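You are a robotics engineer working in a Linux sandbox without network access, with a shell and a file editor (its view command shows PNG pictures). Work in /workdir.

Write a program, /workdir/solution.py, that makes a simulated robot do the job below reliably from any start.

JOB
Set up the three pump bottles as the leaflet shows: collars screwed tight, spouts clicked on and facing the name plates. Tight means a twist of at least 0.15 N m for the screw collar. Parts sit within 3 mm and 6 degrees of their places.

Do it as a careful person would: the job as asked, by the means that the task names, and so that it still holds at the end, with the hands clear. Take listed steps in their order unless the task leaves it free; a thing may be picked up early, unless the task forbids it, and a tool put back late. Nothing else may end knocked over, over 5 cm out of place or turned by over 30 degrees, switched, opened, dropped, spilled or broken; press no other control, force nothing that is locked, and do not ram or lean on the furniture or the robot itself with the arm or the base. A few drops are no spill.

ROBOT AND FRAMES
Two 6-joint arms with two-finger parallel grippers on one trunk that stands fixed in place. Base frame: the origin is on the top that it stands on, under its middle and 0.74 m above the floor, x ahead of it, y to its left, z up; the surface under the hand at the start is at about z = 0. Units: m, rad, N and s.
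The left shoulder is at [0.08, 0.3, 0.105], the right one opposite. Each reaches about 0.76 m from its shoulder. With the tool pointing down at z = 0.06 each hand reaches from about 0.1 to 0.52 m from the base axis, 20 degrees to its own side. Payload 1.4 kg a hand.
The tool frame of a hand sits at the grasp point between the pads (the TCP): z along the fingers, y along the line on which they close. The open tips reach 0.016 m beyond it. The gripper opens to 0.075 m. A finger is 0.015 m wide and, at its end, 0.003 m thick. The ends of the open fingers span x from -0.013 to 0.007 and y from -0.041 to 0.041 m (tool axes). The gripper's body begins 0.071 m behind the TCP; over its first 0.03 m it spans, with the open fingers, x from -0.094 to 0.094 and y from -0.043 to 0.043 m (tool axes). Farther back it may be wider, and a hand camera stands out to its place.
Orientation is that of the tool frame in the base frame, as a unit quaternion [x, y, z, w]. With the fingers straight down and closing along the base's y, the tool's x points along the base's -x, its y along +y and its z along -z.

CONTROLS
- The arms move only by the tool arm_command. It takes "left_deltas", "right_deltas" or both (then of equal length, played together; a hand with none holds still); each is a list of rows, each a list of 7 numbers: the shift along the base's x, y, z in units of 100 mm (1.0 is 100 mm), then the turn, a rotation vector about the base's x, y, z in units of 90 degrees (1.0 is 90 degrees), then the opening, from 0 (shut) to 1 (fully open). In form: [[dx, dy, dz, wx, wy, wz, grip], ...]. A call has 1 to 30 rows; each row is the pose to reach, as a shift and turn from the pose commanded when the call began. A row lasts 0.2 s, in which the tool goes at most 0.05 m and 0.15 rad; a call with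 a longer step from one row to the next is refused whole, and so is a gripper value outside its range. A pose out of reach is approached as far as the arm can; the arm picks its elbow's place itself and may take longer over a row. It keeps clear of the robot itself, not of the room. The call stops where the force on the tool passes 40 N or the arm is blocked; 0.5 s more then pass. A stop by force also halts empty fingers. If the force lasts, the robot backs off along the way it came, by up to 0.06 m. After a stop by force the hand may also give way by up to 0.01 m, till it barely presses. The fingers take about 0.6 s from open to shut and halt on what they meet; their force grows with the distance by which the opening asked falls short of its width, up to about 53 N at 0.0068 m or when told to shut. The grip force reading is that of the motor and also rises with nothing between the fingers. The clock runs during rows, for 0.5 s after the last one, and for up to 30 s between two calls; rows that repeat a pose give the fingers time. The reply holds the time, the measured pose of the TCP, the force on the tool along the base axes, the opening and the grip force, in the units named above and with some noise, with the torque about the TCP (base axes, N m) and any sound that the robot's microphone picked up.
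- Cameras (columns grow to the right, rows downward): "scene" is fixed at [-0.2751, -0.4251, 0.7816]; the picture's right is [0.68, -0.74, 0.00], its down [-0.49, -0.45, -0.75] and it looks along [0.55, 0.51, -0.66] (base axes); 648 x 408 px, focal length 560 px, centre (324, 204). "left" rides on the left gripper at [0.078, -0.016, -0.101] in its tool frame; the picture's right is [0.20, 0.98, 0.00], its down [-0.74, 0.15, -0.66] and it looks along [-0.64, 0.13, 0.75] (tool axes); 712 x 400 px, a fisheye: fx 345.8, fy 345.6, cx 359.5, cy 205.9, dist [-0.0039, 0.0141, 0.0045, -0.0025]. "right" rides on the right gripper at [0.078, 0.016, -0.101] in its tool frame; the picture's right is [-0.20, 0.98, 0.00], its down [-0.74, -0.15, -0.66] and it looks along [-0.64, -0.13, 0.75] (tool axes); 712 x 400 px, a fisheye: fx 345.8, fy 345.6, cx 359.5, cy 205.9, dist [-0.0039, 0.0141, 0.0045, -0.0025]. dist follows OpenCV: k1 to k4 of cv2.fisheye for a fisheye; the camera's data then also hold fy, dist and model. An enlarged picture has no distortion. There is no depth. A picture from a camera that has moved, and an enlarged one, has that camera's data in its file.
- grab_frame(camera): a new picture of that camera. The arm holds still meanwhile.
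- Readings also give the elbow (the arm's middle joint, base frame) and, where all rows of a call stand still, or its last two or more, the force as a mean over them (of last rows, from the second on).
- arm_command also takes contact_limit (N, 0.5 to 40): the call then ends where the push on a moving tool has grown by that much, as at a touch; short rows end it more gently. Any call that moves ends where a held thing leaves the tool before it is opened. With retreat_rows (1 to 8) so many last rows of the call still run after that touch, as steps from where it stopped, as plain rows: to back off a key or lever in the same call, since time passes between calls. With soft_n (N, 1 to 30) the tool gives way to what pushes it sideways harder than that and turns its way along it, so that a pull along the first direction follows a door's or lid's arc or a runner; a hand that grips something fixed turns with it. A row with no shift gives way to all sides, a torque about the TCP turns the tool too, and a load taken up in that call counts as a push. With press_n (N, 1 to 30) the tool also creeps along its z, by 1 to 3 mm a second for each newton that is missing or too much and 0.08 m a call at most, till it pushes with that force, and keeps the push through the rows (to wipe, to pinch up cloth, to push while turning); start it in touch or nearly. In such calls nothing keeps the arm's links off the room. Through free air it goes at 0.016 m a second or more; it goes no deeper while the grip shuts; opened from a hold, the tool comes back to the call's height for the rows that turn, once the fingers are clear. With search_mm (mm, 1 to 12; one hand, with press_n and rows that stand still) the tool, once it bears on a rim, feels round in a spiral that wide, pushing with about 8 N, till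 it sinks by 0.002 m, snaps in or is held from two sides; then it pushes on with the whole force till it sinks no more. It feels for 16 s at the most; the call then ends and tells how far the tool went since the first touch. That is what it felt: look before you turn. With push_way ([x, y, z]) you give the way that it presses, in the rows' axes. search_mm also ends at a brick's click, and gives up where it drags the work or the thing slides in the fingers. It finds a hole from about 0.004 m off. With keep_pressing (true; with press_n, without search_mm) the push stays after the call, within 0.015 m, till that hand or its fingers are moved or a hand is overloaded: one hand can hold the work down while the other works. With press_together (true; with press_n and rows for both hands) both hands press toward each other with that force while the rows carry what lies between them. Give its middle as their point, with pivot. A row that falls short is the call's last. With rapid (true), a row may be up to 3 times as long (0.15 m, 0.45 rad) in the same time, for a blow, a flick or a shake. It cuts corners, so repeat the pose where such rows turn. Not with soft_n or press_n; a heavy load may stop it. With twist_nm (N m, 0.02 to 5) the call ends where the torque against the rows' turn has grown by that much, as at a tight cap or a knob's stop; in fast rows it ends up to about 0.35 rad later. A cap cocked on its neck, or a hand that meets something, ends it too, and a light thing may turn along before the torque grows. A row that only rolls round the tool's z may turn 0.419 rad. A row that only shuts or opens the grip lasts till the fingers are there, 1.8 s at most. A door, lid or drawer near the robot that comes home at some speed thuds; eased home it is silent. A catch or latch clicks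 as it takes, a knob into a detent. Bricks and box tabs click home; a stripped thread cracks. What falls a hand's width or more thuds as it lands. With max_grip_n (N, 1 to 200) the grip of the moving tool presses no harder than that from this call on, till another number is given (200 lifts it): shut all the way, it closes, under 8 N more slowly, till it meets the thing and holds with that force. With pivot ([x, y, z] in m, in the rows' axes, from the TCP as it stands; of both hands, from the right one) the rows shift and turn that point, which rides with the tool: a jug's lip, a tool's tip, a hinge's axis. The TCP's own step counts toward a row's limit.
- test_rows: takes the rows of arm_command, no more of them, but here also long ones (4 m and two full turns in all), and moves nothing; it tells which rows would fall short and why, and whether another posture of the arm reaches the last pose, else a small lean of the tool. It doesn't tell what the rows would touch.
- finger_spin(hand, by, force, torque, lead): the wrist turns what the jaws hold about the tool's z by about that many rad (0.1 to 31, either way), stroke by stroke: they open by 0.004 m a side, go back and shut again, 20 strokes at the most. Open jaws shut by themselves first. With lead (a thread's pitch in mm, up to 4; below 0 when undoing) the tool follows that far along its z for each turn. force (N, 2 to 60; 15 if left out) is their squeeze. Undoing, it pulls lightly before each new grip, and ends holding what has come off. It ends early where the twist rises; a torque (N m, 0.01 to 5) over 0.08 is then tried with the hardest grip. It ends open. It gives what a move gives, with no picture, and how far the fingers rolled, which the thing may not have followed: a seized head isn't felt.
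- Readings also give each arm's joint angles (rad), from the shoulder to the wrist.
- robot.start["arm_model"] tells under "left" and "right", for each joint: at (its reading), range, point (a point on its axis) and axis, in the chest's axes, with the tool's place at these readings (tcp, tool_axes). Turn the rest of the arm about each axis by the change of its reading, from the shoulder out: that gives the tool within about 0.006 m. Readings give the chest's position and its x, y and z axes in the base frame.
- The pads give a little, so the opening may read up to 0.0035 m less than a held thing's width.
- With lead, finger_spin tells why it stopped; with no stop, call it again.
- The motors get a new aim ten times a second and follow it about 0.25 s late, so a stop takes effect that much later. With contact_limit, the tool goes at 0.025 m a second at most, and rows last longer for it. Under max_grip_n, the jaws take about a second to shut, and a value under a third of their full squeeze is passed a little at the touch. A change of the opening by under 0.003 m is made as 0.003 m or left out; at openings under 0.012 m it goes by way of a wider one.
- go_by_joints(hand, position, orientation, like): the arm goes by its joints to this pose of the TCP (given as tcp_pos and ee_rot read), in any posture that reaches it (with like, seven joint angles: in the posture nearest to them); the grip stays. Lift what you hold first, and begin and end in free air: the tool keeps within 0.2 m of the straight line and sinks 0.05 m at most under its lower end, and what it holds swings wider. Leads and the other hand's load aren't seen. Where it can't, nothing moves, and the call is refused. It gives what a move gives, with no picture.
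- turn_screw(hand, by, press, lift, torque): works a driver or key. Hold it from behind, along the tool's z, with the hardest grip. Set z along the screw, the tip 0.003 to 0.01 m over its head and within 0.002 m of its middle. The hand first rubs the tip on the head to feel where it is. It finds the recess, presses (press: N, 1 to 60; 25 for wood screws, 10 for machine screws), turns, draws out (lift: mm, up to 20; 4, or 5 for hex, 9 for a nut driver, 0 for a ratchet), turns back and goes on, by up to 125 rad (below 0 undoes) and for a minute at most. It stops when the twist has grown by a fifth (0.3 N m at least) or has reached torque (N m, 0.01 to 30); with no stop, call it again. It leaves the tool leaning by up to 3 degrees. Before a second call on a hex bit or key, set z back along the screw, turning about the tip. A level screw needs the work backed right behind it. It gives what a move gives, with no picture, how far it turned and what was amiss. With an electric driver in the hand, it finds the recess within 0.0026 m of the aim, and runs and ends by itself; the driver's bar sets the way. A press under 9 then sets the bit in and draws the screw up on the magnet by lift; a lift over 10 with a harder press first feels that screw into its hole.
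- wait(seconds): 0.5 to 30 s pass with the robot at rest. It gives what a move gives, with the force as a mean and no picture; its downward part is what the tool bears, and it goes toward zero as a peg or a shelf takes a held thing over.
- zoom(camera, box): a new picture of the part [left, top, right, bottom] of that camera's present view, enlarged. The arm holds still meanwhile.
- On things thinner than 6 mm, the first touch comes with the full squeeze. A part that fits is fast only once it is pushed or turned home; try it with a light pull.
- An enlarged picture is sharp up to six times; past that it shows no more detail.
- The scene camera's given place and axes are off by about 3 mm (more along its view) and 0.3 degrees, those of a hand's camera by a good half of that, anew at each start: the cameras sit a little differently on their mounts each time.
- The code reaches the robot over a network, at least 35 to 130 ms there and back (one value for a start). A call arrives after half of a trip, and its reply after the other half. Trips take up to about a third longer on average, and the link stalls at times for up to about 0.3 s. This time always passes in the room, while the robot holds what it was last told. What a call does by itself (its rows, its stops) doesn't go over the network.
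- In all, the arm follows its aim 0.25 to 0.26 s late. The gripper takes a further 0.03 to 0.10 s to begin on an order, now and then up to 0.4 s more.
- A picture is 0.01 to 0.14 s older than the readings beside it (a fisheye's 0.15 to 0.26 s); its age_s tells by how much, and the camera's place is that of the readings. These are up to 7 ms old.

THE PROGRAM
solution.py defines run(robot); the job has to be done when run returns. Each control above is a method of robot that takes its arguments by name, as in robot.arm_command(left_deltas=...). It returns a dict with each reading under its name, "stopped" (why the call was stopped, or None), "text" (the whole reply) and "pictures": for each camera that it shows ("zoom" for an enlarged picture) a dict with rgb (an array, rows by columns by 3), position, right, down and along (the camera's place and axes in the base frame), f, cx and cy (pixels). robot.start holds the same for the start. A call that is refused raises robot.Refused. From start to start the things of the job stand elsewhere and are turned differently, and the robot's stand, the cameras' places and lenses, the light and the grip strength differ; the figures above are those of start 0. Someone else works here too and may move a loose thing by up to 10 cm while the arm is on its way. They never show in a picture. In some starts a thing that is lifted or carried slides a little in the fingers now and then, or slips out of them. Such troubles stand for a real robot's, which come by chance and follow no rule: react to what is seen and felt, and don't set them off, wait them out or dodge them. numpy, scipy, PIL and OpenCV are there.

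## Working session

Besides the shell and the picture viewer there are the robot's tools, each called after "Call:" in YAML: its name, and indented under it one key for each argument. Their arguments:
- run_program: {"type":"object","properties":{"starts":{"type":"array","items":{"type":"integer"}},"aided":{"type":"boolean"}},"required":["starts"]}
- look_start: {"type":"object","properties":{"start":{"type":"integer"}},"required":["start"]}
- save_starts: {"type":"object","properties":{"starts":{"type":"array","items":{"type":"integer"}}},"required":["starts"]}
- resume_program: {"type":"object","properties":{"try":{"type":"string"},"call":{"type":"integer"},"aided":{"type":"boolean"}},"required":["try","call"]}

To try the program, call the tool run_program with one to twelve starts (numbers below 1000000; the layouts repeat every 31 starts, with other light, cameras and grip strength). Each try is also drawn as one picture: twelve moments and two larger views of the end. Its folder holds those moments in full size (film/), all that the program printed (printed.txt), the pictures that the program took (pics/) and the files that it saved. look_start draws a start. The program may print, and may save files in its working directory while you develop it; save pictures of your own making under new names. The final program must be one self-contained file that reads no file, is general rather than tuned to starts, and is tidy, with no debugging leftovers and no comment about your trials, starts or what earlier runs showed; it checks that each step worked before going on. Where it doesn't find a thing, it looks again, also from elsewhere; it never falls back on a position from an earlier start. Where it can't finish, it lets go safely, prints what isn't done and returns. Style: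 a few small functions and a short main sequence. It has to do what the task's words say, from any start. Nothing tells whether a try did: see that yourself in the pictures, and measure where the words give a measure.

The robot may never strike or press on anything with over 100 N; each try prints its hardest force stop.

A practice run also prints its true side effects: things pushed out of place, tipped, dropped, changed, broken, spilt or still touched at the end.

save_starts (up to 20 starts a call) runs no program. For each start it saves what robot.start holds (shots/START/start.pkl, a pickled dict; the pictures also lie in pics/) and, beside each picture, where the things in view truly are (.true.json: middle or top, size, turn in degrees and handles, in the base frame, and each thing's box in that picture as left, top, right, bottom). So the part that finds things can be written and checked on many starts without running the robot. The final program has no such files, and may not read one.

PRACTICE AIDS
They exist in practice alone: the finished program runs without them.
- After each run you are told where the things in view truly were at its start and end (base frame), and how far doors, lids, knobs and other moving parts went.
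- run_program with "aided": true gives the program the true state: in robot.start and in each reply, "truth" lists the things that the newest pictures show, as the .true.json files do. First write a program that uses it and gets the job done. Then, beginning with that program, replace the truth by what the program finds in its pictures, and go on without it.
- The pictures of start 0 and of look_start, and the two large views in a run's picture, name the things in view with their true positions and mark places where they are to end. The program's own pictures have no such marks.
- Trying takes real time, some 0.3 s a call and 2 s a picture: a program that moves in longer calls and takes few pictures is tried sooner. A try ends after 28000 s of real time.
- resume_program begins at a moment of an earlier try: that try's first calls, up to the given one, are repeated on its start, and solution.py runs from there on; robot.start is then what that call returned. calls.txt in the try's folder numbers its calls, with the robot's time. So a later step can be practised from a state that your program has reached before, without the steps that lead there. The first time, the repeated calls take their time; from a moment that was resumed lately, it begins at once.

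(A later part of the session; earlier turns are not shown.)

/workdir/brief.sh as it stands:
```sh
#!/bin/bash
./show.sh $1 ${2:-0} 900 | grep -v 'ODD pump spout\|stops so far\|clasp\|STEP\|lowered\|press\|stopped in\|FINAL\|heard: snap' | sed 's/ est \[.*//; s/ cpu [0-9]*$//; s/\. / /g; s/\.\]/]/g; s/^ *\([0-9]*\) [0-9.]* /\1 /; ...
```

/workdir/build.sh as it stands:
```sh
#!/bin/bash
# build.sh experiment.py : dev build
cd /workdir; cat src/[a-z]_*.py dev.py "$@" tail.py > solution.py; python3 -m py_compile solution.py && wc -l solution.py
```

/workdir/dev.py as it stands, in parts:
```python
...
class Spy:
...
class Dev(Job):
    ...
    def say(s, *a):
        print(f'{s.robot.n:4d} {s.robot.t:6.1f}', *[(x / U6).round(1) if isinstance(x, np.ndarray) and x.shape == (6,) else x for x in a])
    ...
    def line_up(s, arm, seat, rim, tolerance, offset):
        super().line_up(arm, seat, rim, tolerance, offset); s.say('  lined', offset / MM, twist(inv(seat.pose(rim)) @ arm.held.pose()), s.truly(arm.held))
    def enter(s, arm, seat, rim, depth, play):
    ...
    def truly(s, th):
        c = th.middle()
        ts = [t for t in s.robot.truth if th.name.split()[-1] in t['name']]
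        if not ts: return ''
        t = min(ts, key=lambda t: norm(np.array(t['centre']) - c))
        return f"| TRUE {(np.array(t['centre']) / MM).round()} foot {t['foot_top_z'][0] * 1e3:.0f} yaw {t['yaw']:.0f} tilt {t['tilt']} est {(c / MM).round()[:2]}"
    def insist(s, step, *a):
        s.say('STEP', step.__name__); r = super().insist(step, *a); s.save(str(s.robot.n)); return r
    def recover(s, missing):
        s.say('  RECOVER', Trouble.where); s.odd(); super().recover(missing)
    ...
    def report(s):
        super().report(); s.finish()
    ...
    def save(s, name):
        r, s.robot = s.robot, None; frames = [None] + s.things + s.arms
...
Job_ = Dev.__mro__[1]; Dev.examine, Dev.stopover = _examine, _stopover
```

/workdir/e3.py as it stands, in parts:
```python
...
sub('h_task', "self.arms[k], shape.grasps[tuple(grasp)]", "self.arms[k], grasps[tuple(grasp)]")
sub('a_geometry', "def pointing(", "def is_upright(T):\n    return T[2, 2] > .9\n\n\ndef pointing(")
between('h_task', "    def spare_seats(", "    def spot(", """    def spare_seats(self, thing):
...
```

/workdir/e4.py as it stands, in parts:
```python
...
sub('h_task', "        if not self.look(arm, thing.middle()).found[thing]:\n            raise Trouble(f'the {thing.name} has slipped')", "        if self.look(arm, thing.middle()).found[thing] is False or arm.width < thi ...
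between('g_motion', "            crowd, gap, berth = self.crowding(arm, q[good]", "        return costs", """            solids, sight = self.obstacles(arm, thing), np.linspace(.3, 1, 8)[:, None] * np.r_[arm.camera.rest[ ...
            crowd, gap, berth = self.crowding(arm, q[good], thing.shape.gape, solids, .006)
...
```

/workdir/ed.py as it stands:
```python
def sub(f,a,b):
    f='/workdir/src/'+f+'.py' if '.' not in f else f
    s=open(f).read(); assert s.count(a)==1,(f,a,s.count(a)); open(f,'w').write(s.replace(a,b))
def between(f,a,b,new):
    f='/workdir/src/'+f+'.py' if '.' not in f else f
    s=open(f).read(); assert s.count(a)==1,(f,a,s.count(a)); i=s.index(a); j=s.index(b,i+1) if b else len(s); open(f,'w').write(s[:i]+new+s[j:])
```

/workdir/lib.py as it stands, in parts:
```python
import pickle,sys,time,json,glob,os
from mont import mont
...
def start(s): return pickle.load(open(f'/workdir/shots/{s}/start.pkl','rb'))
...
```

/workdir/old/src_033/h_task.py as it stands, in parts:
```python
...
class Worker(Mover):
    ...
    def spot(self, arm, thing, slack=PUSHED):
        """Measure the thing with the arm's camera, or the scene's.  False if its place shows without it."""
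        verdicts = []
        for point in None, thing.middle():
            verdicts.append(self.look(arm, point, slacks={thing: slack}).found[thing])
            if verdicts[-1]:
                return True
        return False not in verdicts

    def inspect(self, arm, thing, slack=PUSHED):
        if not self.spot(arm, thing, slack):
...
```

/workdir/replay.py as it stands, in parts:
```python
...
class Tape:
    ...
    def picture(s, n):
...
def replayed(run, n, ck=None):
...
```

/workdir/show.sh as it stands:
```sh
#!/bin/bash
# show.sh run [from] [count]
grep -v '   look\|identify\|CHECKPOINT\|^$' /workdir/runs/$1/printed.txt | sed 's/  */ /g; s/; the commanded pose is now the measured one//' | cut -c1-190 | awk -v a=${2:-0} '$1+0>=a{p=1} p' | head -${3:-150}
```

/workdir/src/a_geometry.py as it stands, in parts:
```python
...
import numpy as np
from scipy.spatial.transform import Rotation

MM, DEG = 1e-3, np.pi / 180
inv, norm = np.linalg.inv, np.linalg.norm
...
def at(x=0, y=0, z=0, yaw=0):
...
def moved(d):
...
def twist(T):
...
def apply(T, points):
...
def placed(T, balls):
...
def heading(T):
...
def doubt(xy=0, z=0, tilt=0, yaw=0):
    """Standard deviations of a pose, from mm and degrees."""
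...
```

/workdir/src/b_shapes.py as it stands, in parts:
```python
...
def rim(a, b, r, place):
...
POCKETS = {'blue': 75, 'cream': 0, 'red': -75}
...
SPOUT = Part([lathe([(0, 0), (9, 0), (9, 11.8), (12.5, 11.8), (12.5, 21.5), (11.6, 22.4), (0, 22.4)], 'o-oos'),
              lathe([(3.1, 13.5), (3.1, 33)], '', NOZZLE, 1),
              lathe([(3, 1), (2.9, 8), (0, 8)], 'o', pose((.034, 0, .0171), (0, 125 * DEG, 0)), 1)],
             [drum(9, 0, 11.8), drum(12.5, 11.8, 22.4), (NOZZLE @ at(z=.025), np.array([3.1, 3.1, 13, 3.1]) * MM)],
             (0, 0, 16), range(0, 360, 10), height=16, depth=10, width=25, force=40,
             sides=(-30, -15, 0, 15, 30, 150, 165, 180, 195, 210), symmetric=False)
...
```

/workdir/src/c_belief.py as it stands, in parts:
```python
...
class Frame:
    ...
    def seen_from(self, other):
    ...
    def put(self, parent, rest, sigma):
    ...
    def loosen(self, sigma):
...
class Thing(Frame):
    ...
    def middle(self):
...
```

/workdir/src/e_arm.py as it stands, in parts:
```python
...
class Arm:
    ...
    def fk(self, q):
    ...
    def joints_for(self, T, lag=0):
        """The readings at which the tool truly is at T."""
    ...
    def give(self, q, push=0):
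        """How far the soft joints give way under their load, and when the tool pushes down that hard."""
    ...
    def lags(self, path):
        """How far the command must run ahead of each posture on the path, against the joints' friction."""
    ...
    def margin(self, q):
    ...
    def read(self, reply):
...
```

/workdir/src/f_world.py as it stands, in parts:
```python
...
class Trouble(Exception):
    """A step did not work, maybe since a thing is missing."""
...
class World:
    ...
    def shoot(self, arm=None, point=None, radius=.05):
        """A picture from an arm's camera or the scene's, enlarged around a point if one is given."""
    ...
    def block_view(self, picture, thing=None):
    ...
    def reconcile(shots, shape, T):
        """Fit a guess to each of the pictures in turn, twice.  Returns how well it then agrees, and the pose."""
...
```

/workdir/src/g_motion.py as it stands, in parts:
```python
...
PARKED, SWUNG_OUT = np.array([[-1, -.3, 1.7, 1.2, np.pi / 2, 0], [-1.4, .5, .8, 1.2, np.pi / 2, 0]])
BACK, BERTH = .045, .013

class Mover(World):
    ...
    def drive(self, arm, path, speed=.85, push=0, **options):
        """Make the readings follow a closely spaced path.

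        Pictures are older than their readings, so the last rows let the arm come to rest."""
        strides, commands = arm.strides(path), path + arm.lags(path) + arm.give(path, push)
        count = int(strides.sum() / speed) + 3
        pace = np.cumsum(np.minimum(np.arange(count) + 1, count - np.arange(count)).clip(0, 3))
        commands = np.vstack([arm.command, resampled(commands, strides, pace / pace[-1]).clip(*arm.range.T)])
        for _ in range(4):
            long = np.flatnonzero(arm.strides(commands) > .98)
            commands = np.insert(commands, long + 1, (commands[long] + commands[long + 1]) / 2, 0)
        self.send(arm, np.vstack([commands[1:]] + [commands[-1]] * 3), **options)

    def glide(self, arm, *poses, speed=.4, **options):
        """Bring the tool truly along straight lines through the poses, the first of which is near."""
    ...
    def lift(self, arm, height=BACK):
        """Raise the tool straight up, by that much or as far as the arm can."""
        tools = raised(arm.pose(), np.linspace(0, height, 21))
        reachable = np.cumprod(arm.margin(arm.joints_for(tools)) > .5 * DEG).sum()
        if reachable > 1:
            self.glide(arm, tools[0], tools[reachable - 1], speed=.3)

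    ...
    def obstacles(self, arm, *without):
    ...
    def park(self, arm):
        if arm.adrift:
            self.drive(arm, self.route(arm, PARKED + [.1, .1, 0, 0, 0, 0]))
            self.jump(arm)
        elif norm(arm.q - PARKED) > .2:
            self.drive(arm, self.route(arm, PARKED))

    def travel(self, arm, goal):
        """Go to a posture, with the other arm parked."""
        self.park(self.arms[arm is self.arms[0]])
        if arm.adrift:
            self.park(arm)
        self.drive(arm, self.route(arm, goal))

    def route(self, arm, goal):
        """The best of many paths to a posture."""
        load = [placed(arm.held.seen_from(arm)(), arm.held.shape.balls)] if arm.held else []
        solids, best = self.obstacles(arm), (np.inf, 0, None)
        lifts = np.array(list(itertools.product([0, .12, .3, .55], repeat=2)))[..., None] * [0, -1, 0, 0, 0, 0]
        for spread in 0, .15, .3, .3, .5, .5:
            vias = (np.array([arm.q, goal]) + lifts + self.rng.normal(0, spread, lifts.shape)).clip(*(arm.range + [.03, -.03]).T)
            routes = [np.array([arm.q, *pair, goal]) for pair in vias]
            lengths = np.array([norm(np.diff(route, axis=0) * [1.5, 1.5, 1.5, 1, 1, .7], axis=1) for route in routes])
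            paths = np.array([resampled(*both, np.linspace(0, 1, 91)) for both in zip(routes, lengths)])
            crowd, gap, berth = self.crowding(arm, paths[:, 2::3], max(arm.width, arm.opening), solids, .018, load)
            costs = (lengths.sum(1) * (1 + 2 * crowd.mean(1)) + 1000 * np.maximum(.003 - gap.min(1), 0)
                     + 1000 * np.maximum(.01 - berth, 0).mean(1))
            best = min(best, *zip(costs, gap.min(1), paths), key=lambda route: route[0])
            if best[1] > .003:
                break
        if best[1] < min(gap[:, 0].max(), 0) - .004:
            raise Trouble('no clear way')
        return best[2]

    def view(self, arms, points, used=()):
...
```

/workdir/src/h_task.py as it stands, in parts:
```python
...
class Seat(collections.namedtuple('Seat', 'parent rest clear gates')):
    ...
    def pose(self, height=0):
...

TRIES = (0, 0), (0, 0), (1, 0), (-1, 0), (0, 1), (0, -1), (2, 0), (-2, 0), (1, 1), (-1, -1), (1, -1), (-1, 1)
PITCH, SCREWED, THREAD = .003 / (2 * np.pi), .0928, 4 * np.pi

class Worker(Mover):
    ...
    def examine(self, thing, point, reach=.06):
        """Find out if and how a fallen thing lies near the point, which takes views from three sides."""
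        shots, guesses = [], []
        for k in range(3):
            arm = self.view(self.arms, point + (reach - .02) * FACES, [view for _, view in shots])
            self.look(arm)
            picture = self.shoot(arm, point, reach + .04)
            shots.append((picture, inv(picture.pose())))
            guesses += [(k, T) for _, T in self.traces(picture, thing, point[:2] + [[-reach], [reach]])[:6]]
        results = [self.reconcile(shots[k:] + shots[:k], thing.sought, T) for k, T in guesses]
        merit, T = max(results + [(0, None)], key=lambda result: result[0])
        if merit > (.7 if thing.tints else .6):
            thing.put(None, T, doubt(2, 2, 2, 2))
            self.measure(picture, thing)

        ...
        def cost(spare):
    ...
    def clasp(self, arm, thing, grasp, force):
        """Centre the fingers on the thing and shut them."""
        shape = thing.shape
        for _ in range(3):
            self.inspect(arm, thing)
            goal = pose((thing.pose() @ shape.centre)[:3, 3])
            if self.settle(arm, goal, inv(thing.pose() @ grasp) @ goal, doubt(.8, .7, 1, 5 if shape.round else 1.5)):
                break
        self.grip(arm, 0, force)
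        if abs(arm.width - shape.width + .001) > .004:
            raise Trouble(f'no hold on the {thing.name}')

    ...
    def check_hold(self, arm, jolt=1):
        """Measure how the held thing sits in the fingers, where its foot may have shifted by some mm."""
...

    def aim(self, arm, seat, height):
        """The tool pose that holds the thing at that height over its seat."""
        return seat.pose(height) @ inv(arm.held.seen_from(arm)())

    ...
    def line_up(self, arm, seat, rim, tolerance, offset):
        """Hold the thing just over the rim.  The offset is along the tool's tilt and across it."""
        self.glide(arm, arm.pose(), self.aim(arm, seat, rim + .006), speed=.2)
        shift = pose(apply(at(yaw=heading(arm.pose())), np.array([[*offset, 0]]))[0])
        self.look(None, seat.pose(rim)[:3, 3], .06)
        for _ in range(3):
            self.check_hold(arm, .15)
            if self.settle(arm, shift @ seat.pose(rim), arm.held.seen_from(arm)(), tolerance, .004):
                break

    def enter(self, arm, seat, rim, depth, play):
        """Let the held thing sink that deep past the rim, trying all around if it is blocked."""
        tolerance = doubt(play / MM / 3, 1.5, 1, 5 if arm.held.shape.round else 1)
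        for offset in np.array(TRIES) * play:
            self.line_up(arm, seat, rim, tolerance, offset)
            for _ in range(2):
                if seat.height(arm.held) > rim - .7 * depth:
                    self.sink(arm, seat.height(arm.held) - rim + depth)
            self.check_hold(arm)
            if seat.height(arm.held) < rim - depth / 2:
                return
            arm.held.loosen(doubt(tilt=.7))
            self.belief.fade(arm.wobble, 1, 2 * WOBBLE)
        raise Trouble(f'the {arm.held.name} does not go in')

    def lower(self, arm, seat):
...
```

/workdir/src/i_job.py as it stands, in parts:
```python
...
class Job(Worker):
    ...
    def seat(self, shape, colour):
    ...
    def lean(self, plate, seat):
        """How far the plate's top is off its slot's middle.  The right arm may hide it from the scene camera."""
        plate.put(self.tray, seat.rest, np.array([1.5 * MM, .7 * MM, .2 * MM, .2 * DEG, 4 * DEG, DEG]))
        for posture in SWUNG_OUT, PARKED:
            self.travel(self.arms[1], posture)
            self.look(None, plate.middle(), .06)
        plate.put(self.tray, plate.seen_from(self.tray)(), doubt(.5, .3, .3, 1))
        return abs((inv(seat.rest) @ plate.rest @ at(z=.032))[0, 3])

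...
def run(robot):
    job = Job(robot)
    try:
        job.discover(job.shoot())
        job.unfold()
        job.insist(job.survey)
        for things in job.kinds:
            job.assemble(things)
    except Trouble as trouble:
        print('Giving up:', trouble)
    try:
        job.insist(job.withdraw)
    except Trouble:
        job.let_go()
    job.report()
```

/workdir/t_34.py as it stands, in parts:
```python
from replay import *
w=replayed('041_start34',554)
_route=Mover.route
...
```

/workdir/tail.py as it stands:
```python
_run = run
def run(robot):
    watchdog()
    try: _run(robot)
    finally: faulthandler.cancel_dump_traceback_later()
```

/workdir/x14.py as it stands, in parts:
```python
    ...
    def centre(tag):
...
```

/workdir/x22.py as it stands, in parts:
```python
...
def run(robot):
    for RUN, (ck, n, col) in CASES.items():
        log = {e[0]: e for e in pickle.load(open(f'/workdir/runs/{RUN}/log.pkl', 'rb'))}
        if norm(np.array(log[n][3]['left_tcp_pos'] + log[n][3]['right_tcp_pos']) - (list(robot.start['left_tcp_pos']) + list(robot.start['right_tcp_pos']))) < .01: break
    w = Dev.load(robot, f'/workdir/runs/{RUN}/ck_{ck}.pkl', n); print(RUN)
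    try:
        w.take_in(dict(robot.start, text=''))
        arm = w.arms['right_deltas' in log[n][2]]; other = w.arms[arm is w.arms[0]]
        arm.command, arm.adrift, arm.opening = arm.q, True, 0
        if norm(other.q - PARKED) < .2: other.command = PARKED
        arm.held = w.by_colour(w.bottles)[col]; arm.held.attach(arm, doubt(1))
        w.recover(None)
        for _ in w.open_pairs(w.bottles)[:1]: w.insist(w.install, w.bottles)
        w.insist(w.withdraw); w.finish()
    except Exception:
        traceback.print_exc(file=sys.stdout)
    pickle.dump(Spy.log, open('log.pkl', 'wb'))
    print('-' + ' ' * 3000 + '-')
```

```bash
cd /workdir && ./brief.sh 035_start10 | grep -v ODD | awk '/PICK spout/{p++} /PICK name/{p=0} p>=3' | cut -c1-130 | head -30; for r in 035_start13 041_start39; do ./brief.sh $r | grep -v ODD | awk '/PICK name/{p=1} p' | cut -c1-130 | awk '/PICK/{b=$0;n=0;next} {b=b"\n"$0} /lined/{n++} /SITS/{if(n>4)print b}'; done
```

```text
529 PICK spout [353 -342 0] right tilt 30
537 SLID spout [0 -0.6 3.1 3.3 1.7 0.1] | [352 -352 56] foot 44 yaw 12 tilt 1
551 lined [0 0] [0.6 0 4.1 -0.9 0.4 -0.5] | [338 -14 163] foot 150 yaw -91 tilt 3
559 lined [0 0] [0.6 1.1 5.6 0.3 -0.7 -0 ] | [338 -15 165] foot 152 yaw -90 tilt 2
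569 lined [1 0] [-0.7 0.8 3 -0.4 -0.7 -0.6] | [340 -14 162] foot 149 yaw -92 tilt 3
577 lined [-1 0] [1.6 0 5 0.2 0.4 -0.9] | [337 -14 163] foot 151 yaw -91 tilt 2
587 lined [0 1] [0.3 -0.7 2.3 -0.6 -0.4 -1.2] | [338 -13 161] foot 148 yaw -91 tilt 4
605 lined [0 -1] [0.5 1.6 4.2 1.4 0.3 -1.2] | [338 -15 162] foot 150 yaw -90 tilt 4
616 lined [2 0] [-1.5 0.9 2.2 0.5 0.3 0.8] | [340 -15 161] foot 148 yaw -88 tilt 3
624 lined [-2 0] [2.4 -0.6 3.9 -0.7 -0.5 -0.4] | [336 -14 163] foot 150 yaw -90 tilt 4
630 SLID spout [-1.3 -0.4 -1.9 -6.1 8.5 0.3] | [337 -13 163] foot 151 yaw -89 tilt 4
639 lined [1 1] [-0.3 -0.5 4.8 -5.5 7.6 2.4] | [336 -16 166] foot 153 yaw -87 tilt 3
650 lined [-1 -1] [1.7 0.7 2.9 -0.2 0.3 -1.5] | [335 -16 166] foot 148 yaw -91 tilt 12
658 lined [1 -1] [-0.3 1.4 4.3 0.6 0.9 -1.4] | [338 -17 166] foot 150 yaw -91 tilt 11
674 lined [-1 1] [1.6 -0.8 2.7 0.6 -1 0.2] | [336 -15 166] foot 148 yaw -89 tilt 13
677 entered [-5.2 -0.3 1.4 2.3 0.5 0.1] | [342 -14 164] foot 147 yaw -89 tilt 12
Trouble: the spout does not go in
677 RECOVER ['run:1527', 'insist:1617', 'install:1420', 'enter:1595']
683 SLID spout [0.3 0.4 -0.4 -3.8 2.2 -0.3] | [210 -327 34] foot 16 yaw 145 tilt 13
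689 SITS spout [0.1 0.3 0 0.1 -0 2 ] | [210 -324 11] foot 0 yaw 148 tilt 0
689 PICK spout [205 -341 0] right tilt 20
706 lined [0 0] [0.6 0.2 6.2 -0.4 -0.4 0.2] | [338 -15 165] foot 153 yaw -90 tilt 2
717 lined [0 0] [0.4 0.2 4 0.3 0.5 -0.8] | [338 -15 162] foot 150 yaw -91 tilt 2
726 lined [1 0] [0.5 0.3 2.1 0.6 -0.6 0.4] | [338 -15 161] foot 149 yaw -90 tilt 1
729 entered [-1.6 0.5 -8.9 1.7 -1.4 0.3] | [340 -15 151] foot 139 yaw -90 tilt 2
737 SITS spout [-1.4 1.1 -0.5 -0 -0.5 -0.1] | [340 -16 149] foot 138 yaw -90 tilt 0
705 PICK name plate [296 -270 22] right tilt 47
713 SLID name plate [1.6 -0.5 0.6 -0.2 -6.2 -0.2] | [301 -266 84] foot 67 yaw -90 tilt 7
724 SLID name plate [-2.1 0.4 0.3 -0.5 -7.6 -0.9] | [304 -266 54] foot 38 yaw -92 tilt 6
728 lined [0 0] [0.5 0.5 3.3 -2 -0.6 1 ] | [302 -264 53] foot 36 yaw -89 tilt 2
736 lined [0 0] [0.4 0.4 2.7 -0.4 0.9 -0 ] | [303 -265 53] foot 37 yaw -89 tilt 1
745 lined [1 0] [-0.4 -0.2 4.2 -0.7 -0.4 1.4] | [303 -265 54] foot 38 yaw -88 tilt 1
753 lined [-1 0] [2.2 0.5 4.5 0.4 0.3 0.6] | [306 -265 54] foot 38 yaw -88 tilt 2
763 lined [0 1] [1.4 -1.2 4.8 -0.6 0.7 -1.8] | [305 -266 54] foot 38 yaw -91 tilt 2
776 lined [0 -1] [1.8 1.5 4.6 -0.1 -0.2 1.6] | [305 -264 54] foot 38 yaw -87 tilt 1
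790 lined [2 0] [-1 0.2 4.4 -1.2 0.8 -0.3] | [302 -265 54] foot 38 yaw -89 tilt 2
793 entered [0.3 0.6 -3.4 -0.8 2.2 -0.4] | [304 -264 46] foot 30 yaw -89 tilt 3
805 SITS name plate [-0.4 -0.2 0.1 -0.2 -0.2 0.7] | [303 -265 38] foot 22 yaw -89 tilt 0
596 PICK name plate [422 233 8] left tilt 47
607 SLID name plate [1.9 0.6 -1.9 3.3 4.6 -1.6] | [301 136 65] foot 48 yaw -90 tilt 5
613 lined [0 0] [0.7 -1.2 3.2 0.8 0.9 -0.4] | [303 133 53] foot 36 yaw -89 tilt 5
622 lined [0 0] [1 -0.4 3.8 -0.7 -0.1 1.3] | [304 135 53] foot 37 yaw -87 tilt 5
632 lined [1 0] [-0.3 -0.1 3.1 -0.4 0.2 1.5] | [302 135 53] foot 37 yaw -88 tilt 4
642 lined [-1 0] [1.3 -1.4 4.5 0.3 -0.1 -0.2] | [304 134 54] foot 38 yaw -90 tilt 4
650 lined [0 1] [0.1 -1.3 3.1 -0.3 0.8 0.5] | [303 134 53] foot 37 yaw -89 tilt 3
664 lined [0 -1] [1 -0.2 4.1 1.1 -0.6 0.8] | [304 134 54] foot 37 yaw -89 tilt 4
676 lined [2 0] [-1.6 -1.1 4.5 0.4 0.7 1.7] | [301 134 54] foot 38 yaw -91 tilt 2
679 entered [-0.4 0.6 -3.9 1.7 1.3 2.6] | [302 135 46] foot 29 yaw -90 tilt 2
689 SITS name plate [0.4 0.9 -0 -0 0 -1 ] | [303 136 38] foot 22 yaw -91 tilt 0
```

```bash
cd /workdir && cp -r src old/src_041 && cat > t_34b.py <<'E'
from replay import *
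w=replayed('041_start34',554)
w.robot.r.start=w.robot.start
def swing(s,arm,picture):
    thing=arm.held; s.block_view(picture,thing); out=[]
    for a in range(-120,121,8):
        T=arm.seen_from(picture)() if 0 else inv(picture.pose())@arm.pose()@at(z=.01)@pose(turn=(0,a*DEG,0))@at(z=-.01)@thing.seen_from(arm)()
        sp=twist(thing.shape.centre@moved(1e-3*np.diag(doubt(1.5,1.5,3,2)))@inv(thing.shape.centre))/1e-3
        fit=picture.fit(partial(picture.visible,thing.shape),T,sp.T@sp)
        if fit: out.append((round(fit.agreement*100),a,round(fit.shown*100)))
    print(s.robot.n,sorted(out)[::-1][:7],s.truly(thing),'tool tilt',round(np.arccos(-arm.pose()[2,2])/DEG))
_look=Dev.look
def look(s,arm=None,point=None,*a,**k):
    if arm and arm.held and point is not None:
        n=s.robot.n; p=s.shoot(arm,point,.07); swing(s,arm,p); s.robot.n-=1; s.robot.r.n-=1
    p=_look(s,arm,point,*a,**k)
    if s.robot.n==572: s.save('572'); os.system('cp ck_572.pkl /workdir/runs/041_start34/')
    if s.robot.n>=591: raise SystemExit
    return p
Dev.look=look
w.insist(w.install,w.plates)
E
timeout 550 python3 t_34b.py 2>&1 | grep -v ' look\|arm_command\|ODD' | cut -c1-220
```

```text
 554    0.0 STEP install
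 554    0.0 PICK name plate [453.  33.   8.] right tilt 47 cpu 1
 566 1088.9   clasp [-2.6 -0.2 -1.7 -2.  -1.8  1.1] w 43.2
568 [(97, -16, 84), (81, 0, 90), (78, 48, 89), (77, 40, 90), (75, 32, 91), (75, 24, 91), (75, -8, 86)] | TRUE [453.  37.  69.] foot 52 yaw -86 tilt 4 est [446.  32.] tool tilt 41
572 [(97, -72, 54), (97, -80, 51), (97, -88, 55), (95, -96, 55), (85, -40, 57), (82, -48, 55), (77, -64, 51)] | TRUE [ 347. -204.  168.] foot 160 yaw -85 tilt 85 est [ 346. -205.] tool tilt 68
 572 1096.7 CHECKPOINT 572
Trouble: the name plate has slipped
 572 1096.7   RECOVER ['<module>:21', 'insist:101', 'move:244', 'check_hold:159']
575 [(98, -72, 72), (98, -80, 71), (98, -88, 71), (98, -96, 71), (90, 96, 95), (88, 104, 95), (87, 88, 95)] | TRUE [ 348. -203.  209.] foot 201 yaw -85 tilt 85 est [ 350. -205.] tool tilt 69
 575 1103.7   SLID name plate [ 0.1  0.1 -0.2  4.3 -0.  -0.3] | TRUE [ 348. -203.  209.] foot 201 yaw -85 tilt 85 est [ 351. -205.]
579 [(100, -72, 77), (100, -80, 77), (96, -88, 78), (88, 88, 84), (88, -104, 53), (86, 80, 84), (84, -96, 54)] | TRUE [ 341. -212.  156.] foot 144 yaw -90 tilt 64 est [ 342. -213.] tool tilt 65
 579 1107.8   SLID name plate [-1.8 -0.2  7.  -6.8  3.9 -1.4] | TRUE [ 341. -212.  156.] foot 144 yaw -90 tilt 64 est [ 338. -214.]
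582 [(86, 80, 74), (86, -104, 54), (85, 72, 68), (84, -112, 65), (80, 64, 75), (78, -88, 58), (77, -120, 48)] | TRUE [ 377. -216.  153.] foot 139 yaw -78 tilt 52 est [ 374. -219.] tool tilt 72
 582 1115.2   entered [ 52.2  -4.6  90.    1.  -18.5  -1.9] | TRUE [ 377. -216.  153.] foot 139 yaw -78 tilt 52 est [ 374. -219.]
Trouble: the name plate has slipped
 582 1115.2   RECOVER ['insist:101', 'move:246', 'enter:194', 'line_up:186']
585 [(83, 72, 73), (81, -112, 84), (78, -96, 84), (78, -104, 80), (75, -72, 94), (73, -120, 80), (72, 80, 74)] | TRUE [ 377. -215.  197.] foot 183 yaw -77 tilt 52 est [ 378. -219.] tool tilt 73
Trouble: the name plate has slipped
 585 1120.6   RECOVER ['<module>:21', 'insist:101', 'move:244', 'check_hold:159']
588 [(88, 72, 81), (88, 64, 81), (85, -120, 80), (81, -96, 77), (81, -112, 84), (76, -104, 80), (73, -88, 71)] | TRUE [ 378. -215.  240.] foot 226 yaw -77 tilt 52 est [ 379. -218.] tool tilt 73
Trouble: the name plate has slipped
 588 1125.2   RECOVER ['<module>:21', 'insist:101', 'move:244', 'check_hold:159']
Traceback (most recent call last):
  File "/workdir/t_34b.py", line 21, in <module>
    w.insist(w.install,w.plates)
    ~~~~~~~~^^^^^^^^^^^^^^^^^^^^
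  File "/workdir/dev.py", line 83, in insist
    s.say('STEP', step.__name__); r = super().insist(step, *a); s.save(str(s.robot.n)); return r
                                      ~~~~~~~~~~~~~~^^^^^^^^^^
  File "/workdir/src/i_job.py", line 101, in insist
    return step(*arguments)
  File "/workdir/src/i_job.py", line 41, in install
    self.move(thing, self.seat(shape, colour))
    ~~~~~~~~~^^^^^^^^^^^^^^^^^^^^^^^^^^^^^^^^^
  File "/workdir/src/h_task.py", line 244, in move
    seat = self.carry(arm, seat)
  File "/workdir/src/h_task.py", line 168, in carry
    self.check_hold(arm)
    ~~~~~~~~~~~~~~~^^^^^
  File "/workdir/src/h_task.py", line 158, in check_hold
    if self.look(arm, thing.middle()).found[thing] is False or arm.width < thing.shape.width - .005:
       ~~~~~~~~~^^^^^^^^^^^^^^^^^^^^^
  File "/workdir/src/f_world.py", line 73, in shoot
    data = self.ask('zoom', camera=name, box=np.r_[centre - half, centre + half].tolist())['pictures']['zoom']
           ~~~~~~~~^^^^^^^^^^^^^^^^^^^^^^^^^^^^^^^^^^^^^^^^^^^^^^^^^^^^^^^^^^^^^^^^^^^^^^^
  File "/workdir/src/f_world.py", line 35, in ask
    return getattr(self.robot, control)(**arguments)
           ~~~~~~~~~~~~~~~~~~~~~~~~~~~~^^^^^^^^^^^^^
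  File "/workdir/dev.py", line 14, in call
    watchdog(1500 if s.first else 300); s.first = False; s.n += 1; r = getattr(s.r, name)(**k); watchdog(); s.t = r.get('time', s.t)
                                                                       ~~~~~~~~~~~~~~~~~~^^^^^
  File "/workdir/replay.py", line 18, in call
    s.n += 1; _, was, k0, r = s.L[s.n]; assert was == name, (s.n, was, name)
                                               ^^^^^^^^^^^
AssertionError: (590, 'grab_frame', 'zoom')
```

```bash
cd /workdir && python3 - <<'E'
from ed import *
# A: slow down in tight places; B: check arrival
sub('g_motion', '''        """Make the readings follow a closely spaced path.

        Pictures are older than their readings, so the last rows let the arm come to rest."""
        strides, commands = arm.strides(path), path + arm.lags(path) + arm.give(path, push)
        count = int(strides.sum() / speed) + 3
''', '''        """Make the readings follow a closely spaced path, at one speed or one for each piece.

        Pictures are older than their readings, so the last rows let the arm come to rest."""
        strides, commands = arm.strides(path) / speed, path + arm.lags(path) + arm.give(path, push)
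        count = int(strides.sum()) + 3
''')
sub('g_motion', '''            self.drive(arm, self.route(arm, PARKED + [.1, .1, 0, 0, 0, 0]))
''', '''            self.pass_to(arm, PARKED + [.1, .1, 0, 0, 0, 0])
''')
sub('g_motion', "            self.drive(arm, self.route(arm, PARKED))\n", "            self.pass_to(arm, PARKED)\n")
sub('g_motion', '''        self.drive(arm, self.route(arm, goal))

    def route(self, arm, goal):
        """The best of many paths to a posture."""
        load = [placed(arm.held.seen_from(arm)(), arm.held.shape.balls)] if arm.held else []
        solids, best = self.obstacles(arm), (np.inf, 0, None)
''', '''        self.pass_to(arm, goal)

    def pass_to(self, arm, goal):
        """Follow the best route to a posture.  A fast arm cuts corners, so it slows down where there is little room."""
        path, gap = self.route(arm, goal)
        self.drive(arm, path, (minimum_filter1d(gap, 7).repeat(3) / .045).clip(.22, .85))
        if norm((arm.fk(goal) - arm.read_pose)[:3, 3]) > .025:
            raise Trouble('something is in the way')

    def route(self, arm, goal):
        """The best of many paths to a posture, and the least gap around the arm at every third point of it."""
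        load = [placed(arm.held.seen_from(arm)(), arm.held.shape.balls)] if arm.held else []
        solids, best = self.obstacles(arm), (np.inf, None, None)
''')
sub('g_motion', '''            best = min(best, *zip(costs, gap.min(1), paths), key=lambda route: route[0])
            if best[1] > .003:
                break
        if best[1] < min(gap[:, 0].max(), 0) - .004:
            raise Trouble('no clear way')
        return best[2]
''', '''            best = min(best, *zip(costs, paths, gap), key=lambda route: route[0])
            if best[2].min() > .003:
                break
        if best[2].min() < min(gap[:, 0].max(), 0) - .004:
            raise Trouble('no clear way')
        return best[1:]
''')
sub('a_geometry', "from scipy.spatial", "from scipy.ndimage import minimum_filter1d\nfrom scipy.spatial")
# entering: spiral, and the seat may have been pushed
sub('h_task', "TRIES = (0, 0), (0, 0), (1, 0), (-1, 0), (0, 1), (0, -1), (2, 0), (-2, 0), (1, 1), (-1, -1), (1, -1), (-1, 1)\n",
 "SPIRAL = .7 * np.sqrt(np.r_[0, :14]) * np.exp(2.4j * np.arange(15))\n")
sub('h_task', '''        """Hold the thing just over the rim.  The offset is along the tool's tilt and across it."""
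        self.glide(arm, arm.pose(), self.aim(arm, seat, rim + .006), speed=.2)
        shift = pose(apply(at(yaw=heading(arm.pose())), np.array([[*offset, 0]]))[0])
''', '''        """Hold the thing just over the rim, off its middle by the offset x + iy."""
        self.glide(arm, arm.pose(), self.aim(arm, seat, rim + .006), speed=.2)
        shift = at(offset.real, offset.imag)
''')
sub('h_task', "        for offset in np.array(TRIES) * play:\n", "        for offset in SPIRAL * play * np.exp(2j * np.pi * self.rng.random()):\n")
sub('h_task', '''            arm.held.loosen(doubt(tilt=.7))
''', '''            arm.held.loosen(doubt(tilt=.7))
            for bearer in filter(None, (seat.parent, seat.parent.parent)):
                bearer.loosen(doubt(.5))
''')
sub('i_job', '''        for _ in range(3):
            if np.isinf(cost((thing, colour))):
''', '''        for k in range(3):
            if np.isinf(cost((thing, colour))) or (k == 0 and shape is SPOUT and thing.parent in self.arms):
''')
# C: the plate has to be seen in its slot
sub('i_job', '''        for posture in SWUNG_OUT, PARKED:
            self.travel(self.arms[1], posture)
            self.look(None, plate.middle(), .06)
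        plate.put(self.tray, plate.seen_from(self.tray)(), doubt(.5, .3, .3, 1))
''', '''        verdicts = []
        for posture in SWUNG_OUT, PARKED:
            self.travel(self.arms[1], posture)
            verdicts.append(self.look(None, plate.middle(), .06).found[plate])
        plate.put(self.tray, plate.seen_from(self.tray)(), doubt(.5, .3, .3, 1))
        if False in verdicts and True not in verdicts:
            raise Trouble('the name plate is not in its slot', plate)
''')
# D: a held thing that has swung
sub('h_task', '''        if self.look(arm, thing.middle()).found[thing] is False or arm.width < thing.shape.width - .005:
            raise Trouble(f'the {thing.name} has slipped')
''', '''        picture = self.look(arm, thing.middle())
        if picture.found[thing] is False or arm.width < thing.shape.width - .005:
            self.follow_swing(picture, thing)
            raise Trouble(f'the {thing.name} has slipped')

    def follow_swing(self, picture, thing):
        """See if the held thing has swung far about the line on which the fingers close."""
        arm, swings = picture.arm, pose(turn=np.r_[-92:-27:4, 28:93:4][:, None] * [0, DEG, 0])
        self.block_view(picture, thing)
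        results = [self.reconcile([(picture, inv(picture.pose()) @ arm.pose())], thing.shape, T)
                   for T in at(z=.01) @ swings @ at(z=-.01) @ thing.seen_from(arm)()]
        merit, T = max(results, key=lambda result: result[0])
        if merit > .9:
            thing.put(arm, T, doubt(1, 1, 2, 1))
''')
E
sed -i "s/s.say('  lined', offset \/ MM,/s.say('  lined', np.array([offset.real, offset.imag]).round(4) \/ MM,/" dev.py
cat >> dev.py <<'E'
def _pass(s, arm, goal):
    try: Job_.pass_to(s, arm, goal)
    finally:
        e = norm((arm.fk(goal) - arm.read_pose)[:3, 3])
        if e > .012: s.say('  ARRIVED OFF', round(e / MM), arm.name)
Dev.pass_to = _pass
E
grep -n "seat.parent" src/h_task.py; grep -c 'na[0-9]*!' <(grep -B1 -h 'LEAN' runs/041*/printed.txt runs/035*/printed.txt | grep look) ; grep -h -B3 'LEAN' runs/041*/printed.txt runs/035*/printed.txt | grep 'look s z' | grep 'na[0-9]*!' | cut -c1-150 | head -20
```

```text
187:        if seat.parent and not found[seat.parent.base()]:
188:            self.inspect(None, seat.parent.base())
214:            for bearer in filter(None, (seat.parent, seat.parent.parent)):
238:        thing.put(seat.parent, seat.rest, doubt(1, .7, .5, 2))
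261:        if thing.shape is SPOUT and seat.parent:
1
 620   look s z  tr76 bo100 bo87 bo0? pu11? pu74 pu55 co85 co80 co8! sp85 sp19? sp75 na96 na25!
 622   look s z  tr79 bo100 bo87 bo0? pu11? pu74 pu45? co84 co85 co9! sp85 sp19? sp77 na96 na25!
```

```bash
cd /workdir && cat > x24.py <<'E'
# resume at a checkpoint and finish the job
CASES = eval(open('/workdir/cases.txt').read())
def run(robot):
    def tcp(r): return np.r_[r['left_tcp_pos'], r['right_tcp_pos']]
    def near(case):
        log = {e[0]: e for e in pickle.load(open(f'/workdir/runs/{case[0]}/log.pkl', 'rb'))}; n = case[1]
        while 'left_tcp_pos' not in log[n][3]: n -= 1
        return norm(tcp(log[n][3]) - tcp(robot.start)) if 'left_tcp_pos' in robot.start else abs(log[case[1]][3].get('time', 0) - robot.start.get('time', 0))
    RUN, n, kinds = min(CASES, key=near)
    w = Dev.load(robot, f'/workdir/runs/{RUN}/ck_{n}.pkl', n); print(RUN, n)
    try:
        try:
            if any(a.held for a in w.arms):
                try: w.check_hold([a for a in w.arms if a.held][0])
                except Trouble as t: print(t)
                w.recover(None)
            for things in [w.kinds[k] for k in kinds]:
                for _ in range(sum((things[0].shape, c) not in w.seated for c in POCKETS)):
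                    colour = w.insist(w.install, things)
                    if things is w.collars: w.insist(w.tighten, colour)
        except Trouble as t: print('Giving up', t)
        w.insist(w.withdraw); w.report()
    except Exception:
        traceback.print_exc(file=sys.stdout)
    pickle.dump(Spy.log, open('log.pkl', 'wb'))
    print('-' + ' ' * 3000 + '-')
E
echo "[('041_start34',554,[4]),('041_start34',572,[4]),('041_start41',545,[3])]" > cases.txt; ./build.sh x24.py; ls runs/041_start41/ck_545.pkl; sed -n '554,556p' runs/041_start34/calls.txt | cut -c1-100; python3 - <<'E'
import pickle
L={e[0]:e for e in pickle.load(open('/workdir/runs/041_start34/log.pkl','rb'))}
print(L[554][1], list(L[554][3].keys()))
E
```

```text
1828 solution.py
runs/041_start41/ck_545.pkl
554 1068.3 s zoom
555 1075.0 s arm_command
556 1075.1 s grab_frame
zoom ['stopped', '6.00 times; it has an f, cx and cy of its own', 'truth']
```

```bash
cd /workdir && python3 - <<'E'
from ed import *
between('x24.py','    def tcp(r)','    RUN, n, kinds','''    def near(case):
        r = {e[0]: e for e in pickle.load(open(f'/workdir/runs/{case[0]}/log.pkl', 'rb'))}[case[1]][3]
        a, b = (np.array([t['centre'] for t in x['truth']]) for x in (r, robot.start))
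        return norm(a[:, None] - b, axis=-1).min(1).mean()
''')
E
./build.sh x24.py
```

```text
1827 solution.py
```

Call:
resume_program:
  try: "041_start34"
  call: 572
  aided: true

```text
start 34: the program ran to its end; ended at 1152 s after 35 calls; force stops 0; side effects: pump sign is still touched; picture: runs/042_start34/film.png
truly, at the start (base frame, m): blue square bottle middle [0.403, -0.308, 0.052], turned -173.0 degrees; white pump middle [0.447, 0.108, 0.072], turned 95.0 degrees; blue name plate middle [0.391, 0.031, 0.024], turned -85.0 degrees; cream square bottle middle [0.448, -0.205, 0.052], turned 34.0 degrees; white pump middle [0.385, 0.103, 0.072], turned 95.0 degrees; cream name plate middle [0.329, 0.026, 0.024], turned -85.0 degrees; red square bottle middle [0.263, -0.406, 0.052], turned 90.0 degrees; white pump middle [0.323, 0.098, 0.072], turned 95.0 degrees; red name plate middle [0.453, 0.037, 0.024], turned -85.0 degrees; screw collar middle [0.226, -0.006, 0.008], turned 1.0 degrees; pump spout middle [0.079, 0.128, 0.011], turned -174.0 degrees; screw collar middle [0.253, 0.084, 0.008], turned 37.0 degrees; pump spout middle [0.21, -0.183, 0.011], turned -170.0 degrees; screw collar middle [0.158, -0.006, 0.008], turned 158.0 degrees; pump spout middle [0.15, -0.189, 0.011], turned 13.0 degrees; small hair roller middle [0.363, 0.278, 0.031], turned 90.0 degrees
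truly, at the end (base frame, m): blue square bottle middle [0.354, -0.065, 0.06], turned 178.0 degrees; white pump middle [0.353, -0.065, 0.086], turned 78.0 degrees; blue name plate middle [0.391, 0.032, 0.024], turned -86.0 degrees; cream square bottle middle [0.354, -0.14, 0.06], turned -2.0 degrees; white pump middle [0.354, -0.14, 0.086], turned 26.0 degrees; cream name plate middle [0.303, -0.14, 0.038], turned -89.0 degrees; red square bottle middle [0.353, -0.216, 0.06], turned 0.0 degrees; white pump middle [0.354, -0.216, 0.086], turned 74.0 degrees; red name plate middle [0.309, -0.21, 0.371], turned -87.0 degrees; screw collar middle [0.354, -0.14, 0.109], turned -68.0 degrees; pump spout middle [0.339, -0.065, 0.149], turned -90.0 degrees; screw collar middle [0.354, -0.065, 0.109], turned 16.0 degrees; pump spout middle [0.339, -0.14, 0.149], turned -90.0 degrees; screw collar middle [0.353, -0.216, 0.109], turned 78.0 degrees; pump spout middle [0.34, -0.216, 0.149], turned -88.0 degrees; roller heater middle [0.335, 0.53, 0.045], turned -90.0 degrees
                                                                                                                                                                                                                                                                                                                                                                                                                                                                                                                                                                                                                                                                                                                                                                                                                                                                                                                                                                                                                                                                                                                                                                                                                                                                                                                                                                   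                                                                                                                                                                                                                                                                                                                                                                                                                                                                                                                                                                                                                                                                                                                                                                                                                                                                                                                                                                                                                                                                                                                                                                                                                               -
```

```bash
cd /workdir && sed 's/  */ /g' runs/042_start34/printed.txt | cut -c1-170 | grep -v 'ODD pump spout' | head -70
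```

```text
041_start34 572
 573 look r z [ 0.1 -0. -0.1 -0. -0.1 0. ] fi97 fi89 bo16? pu59 pu55 co11? co12! sp6! sp19! na64 ~na58 na64
 573 0.0 RECOVER None
 ODD white pump [ 362. -209. 89.] foot 26 yaw 74 tilt 8 off 12
 ODD red name plate [ 347. -204. 168.] foot 160 yaw -85 tilt 85 off 1
 ODD screw collar [ 363. -208. 112.] foot 101 yaw 78 tilt 8 off 14
 575 1103.8 STEP install
 576 look r z [-1. 0.2 -0.1 -0. -0. 0.1] fi99 fi88 pu48? sp36! sp74 na60 ~na60 na60
 578 look r w [-0.6 -2. 0. 0.1 0.2 0.1] tr72 fi97 fi87 tr96 ra94 bo53 bo89 bo58 pu53 pu18? pu87 co71 co64 co59 sp79 sp36! sp61 na89 na100 na42!
 579 look r z [ 0.1 -0.2 -0.2 0. 0.1 -0. ] fi97 fi89 tr95 bo70 bo29? pu57 pu12? co82 co74 sp22! sp0? na100 na57 ~na69 na57
 581 look s z tr80 bo90 bo82 pu61 co84 co42? sp76 sp86 na94 na40?
 582 look r z [ 0.1 0.8 0.2 -0.1 0.1 -0.1] fi99 fi89 tr96 bo65 bo48? pu34? co86 co62 sp15! na100 na38! ~na94! na38!
 582 1113.7 entered [ 29.4 -2.2 29.7 0.7 -79.9 1.3] | TRUE [ 302. -215. 67.] foot 61 yaw -87 tilt 105 est [ 312. -220.]
Trouble: the name plate has slipped
 582 1113.7 RECOVER ['insist:1597', 'move:1430', 'enter:1376', 'line_up:1368']
 ODD red name plate [ 302. -215. 67.] foot 61 yaw -87 tilt 105 off 11
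 583 1121.0 STOPOVER [330.2 25.4 7.2 0.1 -0. 3.9] cost inf 3.8 cpu 0
 584 look r z [-0.1 0.1 -0.5 -0.2 0. -0. ] fi94 fi94 tr97 bo67 bo33? pu70 pu92 co86 co76 sp42! sp66 na90 na98
Trouble: out of reach
 584 1121.0 RECOVER ['<module>:75', 'run:1815', 'insist:1597', 'move:1428']
 ODD red name plate [ 301. -216. 112.] foot 106 yaw -87 tilt 104 off 10
 586 1126.1 STOPOVER [330.2 25.5 7.2 0.1 -0. 3.9] cost inf 3.8 cpu 0
 587 look r z [-0.8 0.2 0.6 0.3 0.1 -0.1] fi95 fi95 tr100 bo95 bo51 pu33? pu51 co84 co92 sp72 sp86 na98
Trouble: out of reach
 587 1126.1 RECOVER ['<module>:75', 'run:1815', 'insist:1597', 'move:1428']
 ODD red name plate [ 300. -215. 151.] foot 145 yaw -87 tilt 105 off 10
 589 1131.0 STOPOVER [330.2 25.5 7.2 0.1 -0. 3.9] cost inf 3.8 cpu 0
 590 look r z [-0.4 0.7 0.6 0. -0.1 -0.2] fi95 fi94 bo100 bo76 pu35? pu37? co88 co94 sp61 sp73 na98
Trouble: out of reach
 590 1131.0 RECOVER ['<module>:75', 'run:1815', 'insist:1597', 'move:1428']
 ODD red name plate [ 300. -214. 194.] foot 187 yaw -87 tilt 106 off 10
 591 1134.5 STOPOVER [330.2 25.5 7.2 0.1 -0. 3.9] cost inf 3.8 cpu 0
 592 look r z [ 0. 0.1 0.6 -0. -0.1 0. ] fi98 fi92 pu43? pu68 co87 sp65 sp75 na98
Trouble: out of reach
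 592 1134.5 RECOVER ['<module>:75', 'run:1815', 'insist:1597', 'move:1428']
 ODD red name plate [ 300. -213. 238.] foot 231 yaw -87 tilt 106 off 10
 593 1137.9 STOPOVER [330.2 25.5 7.2 0.1 -0. 3.9] cost inf 3.8 cpu 0
 594 look r z [-0.4 -0.1 0. 0. -0.1 -0. ] fi95 fi94 sp83 na96
Trouble: out of reach
 594 1137.9 RECOVER ['<module>:75', 'run:1815', 'insist:1597', 'move:1428']
 ODD red name plate [ 301. -213. 282.] foot 275 yaw -87 tilt 106 off 9
 595 1141.2 STOPOVER [330.2 25.5 7.2 0.1 -0. 3.9] cost inf 3.8 cpu 0
 596 look r z [ 0. 0. -0. -0. -0. -0.] fi100 fi92 na98
Trouble: out of reach
 596 1141.2 RECOVER ['<module>:75', 'run:1815', 'insist:1597', 'move:1428']
 ODD red name plate [ 303. -212. 326.] foot 319 yaw -87 tilt 106 off 8
 597 1144.2 STOPOVER [330.2 25.5 7.2 0.1 -0. 3.9] cost inf 3.8 cpu 0
 598 look r z [ 0. 0. -0. 0. -0. -0.] fi98 fi91 na98
Trouble: out of reach
Giving up out of reach
 598 1144.2 STEP withdraw
 599 look r z [ 0. 0. -0. 0. -0. -0.] fi99 fi91 na98
Trouble: out of reach
 599 1144.2 RECOVER ['<module>:75', 'run:1818', 'insist:1597', 'move:1428']
 ODD red name plate [ 306. -211. 369.] foot 363 yaw -87 tilt 106 off 7
 601 look r z [ 0. 0. -0. 0. -0. -0.] fi98 fi91 na98
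Trouble: out of reach
 601 1147.5 RECOVER ['<module>:75', 'run:1818', 'insist:1597', 'move:1428']
 ODD red name plate [ 309. -209. 371.] foot 365 yaw -87 tilt 106 off 6
 602 look r z [ 0. -0. -0. 0. -0. 0.] fi92 fi90 na98
Trouble: out of reach
 602 1147.5 RECOVER ['<module>:75', 'run:1818', 'insist:1597', 'move:1428']
 ODD red name plate [ 309. -209. 371.] foot 365 yaw -87 tilt 106 off 6
 603 look r z [ 0. 0. -0. 0. -0. -0.] fi95 fi89 na98
Trouble: out of reach
 603 1147.5 RECOVER ['<module>:75', 'run:1818', 'insist:1597', 'move:1428']
 ODD red name plate [ 309. -209. 371.] foot 365 yaw -87 tilt 106 off 5
 604 look r z [ 0. 0. -0. 0. -0. -0.] fi97 fi89 na98
Trouble: out of reach
 604 1147.5 RECOVER ['<module>:75', 'run:1818', 'insist:1597', 'move:1428']
```

```bash
cd /workdir && python3 - <<'E'
from ed import *
between('h_task', "        picture = self.look(arm, thing.middle())\n        if picture.found[thing] is False or", "    def aim(self", '''        if self.look(arm, thing.middle()).found[thing] is False or arm.width < thing.shape.width - .005:
            raise Trouble(f'the {thing.name} has slipped')

''')
sub('g_motion', '''        """Raise the tool straight up, by that much or as far as the arm can."""
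''', '''        """Raise the tool straight up, by that much or as far as the arm can and need."""
''')
sub('g_motion', "np.cumprod(arm.margin(arm.joints_for(tools)) > .5 * DEG).sum()", "np.cumprod((arm.margin(arm.joints_for(tools)) > .5 * DEG) & (tools[:, 2, 3] < ABOVE_ALL)).sum()")
sub('g_motion', "BACK, BERTH = .045, .013", "BACK, BERTH, ABOVE_ALL = .045, .013, .27")
E
echo "[('041_start34',554,[4]),('041_start41',545,[3])]" > cases.txt; ./build.sh x24.py
```

```text
1815 solution.py
```

Call:
resume_program:
  try: "041_start34"
  call: 554
  aided: true

```text
start 34: the program ran to its end; ended at 1567 s after 294 calls; force stops 0; side effects: none; picture: runs/043_start34/film.png
truly, at the start (base frame, m): blue square bottle middle [0.403, -0.308, 0.052], turned -173.0 degrees; white pump middle [0.447, 0.108, 0.072], turned 95.0 degrees; blue name plate middle [0.391, 0.031, 0.024], turned -85.0 degrees; cream square bottle middle [0.448, -0.205, 0.052], turned 34.0 degrees; white pump middle [0.385, 0.103, 0.072], turned 95.0 degrees; cream name plate middle [0.329, 0.026, 0.024], turned -85.0 degrees; red square bottle middle [0.263, -0.406, 0.052], turned 90.0 degrees; white pump middle [0.323, 0.098, 0.072], turned 95.0 degrees; red name plate middle [0.453, 0.037, 0.024], turned -85.0 degrees; screw collar middle [0.226, -0.006, 0.008], turned 1.0 degrees; pump spout middle [0.079, 0.128, 0.011], turned -174.0 degrees; screw collar middle [0.253, 0.084, 0.008], turned 37.0 degrees; pump spout middle [0.21, -0.183, 0.011], turned -170.0 degrees; screw collar middle [0.158, -0.006, 0.008], turned 158.0 degrees; pump spout middle [0.15, -0.189, 0.011], turned 13.0 degrees; small hair roller middle [0.363, 0.278, 0.031], turned 90.0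 degrees
truly, at the end (base frame, m): blue square bottle middle [0.354, -0.065, 0.06], turned 178.0 degrees; white pump middle [0.353, -0.065, 0.086], turned 78.0 degrees; blue name plate middle [0.303, -0.064, 0.038], turned -89.0 degrees; cream square bottle middle [0.354, -0.14, 0.06], turned -2.0 degrees; white pump middle [0.354, -0.14, 0.086], turned 26.0 degrees; cream name plate middle [0.303, -0.14, 0.038], turned -89.0 degrees; red square bottle middle [0.354, -0.216, 0.06], turned 0.0 degrees; white pump middle [0.355, -0.216, 0.086], turned 74.0 degrees; red name plate middle [0.303, -0.214, 0.038], turned -90.0 degrees; screw collar middle [0.354, -0.14, 0.109], turned -68.0 degrees; pump spout middle [0.339, -0.065, 0.149], turned -90.0 degrees; screw collar middle [0.354, -0.065, 0.109], turned 16.0 degrees; pump spout middle [0.339, -0.14, 0.149], turned -90.0 degrees; screw collar middle [0.354, -0.216, 0.109], turned 78.0 degrees; pump spout middle [0.341, -0.216, 0.149], turned -88.0 degrees; toy duck middle [0.21, -0.62, 0.021], turned -60.0 degrees
                                                                                                                                                                                                                                                                                                                                                                                                                                                                                                                                                                                                                                                                                                                                                                                                                                                                                                                                                                                                                                                                                                                                                                                                                                                                                                                                                            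                                                                                                                                                                                                                                                                                                                                                                                                                                                                                                                                                                                                                                                                                                                                                                                                                                                                                                                                                                                                                                                                                                                                                                                                                                      -
```

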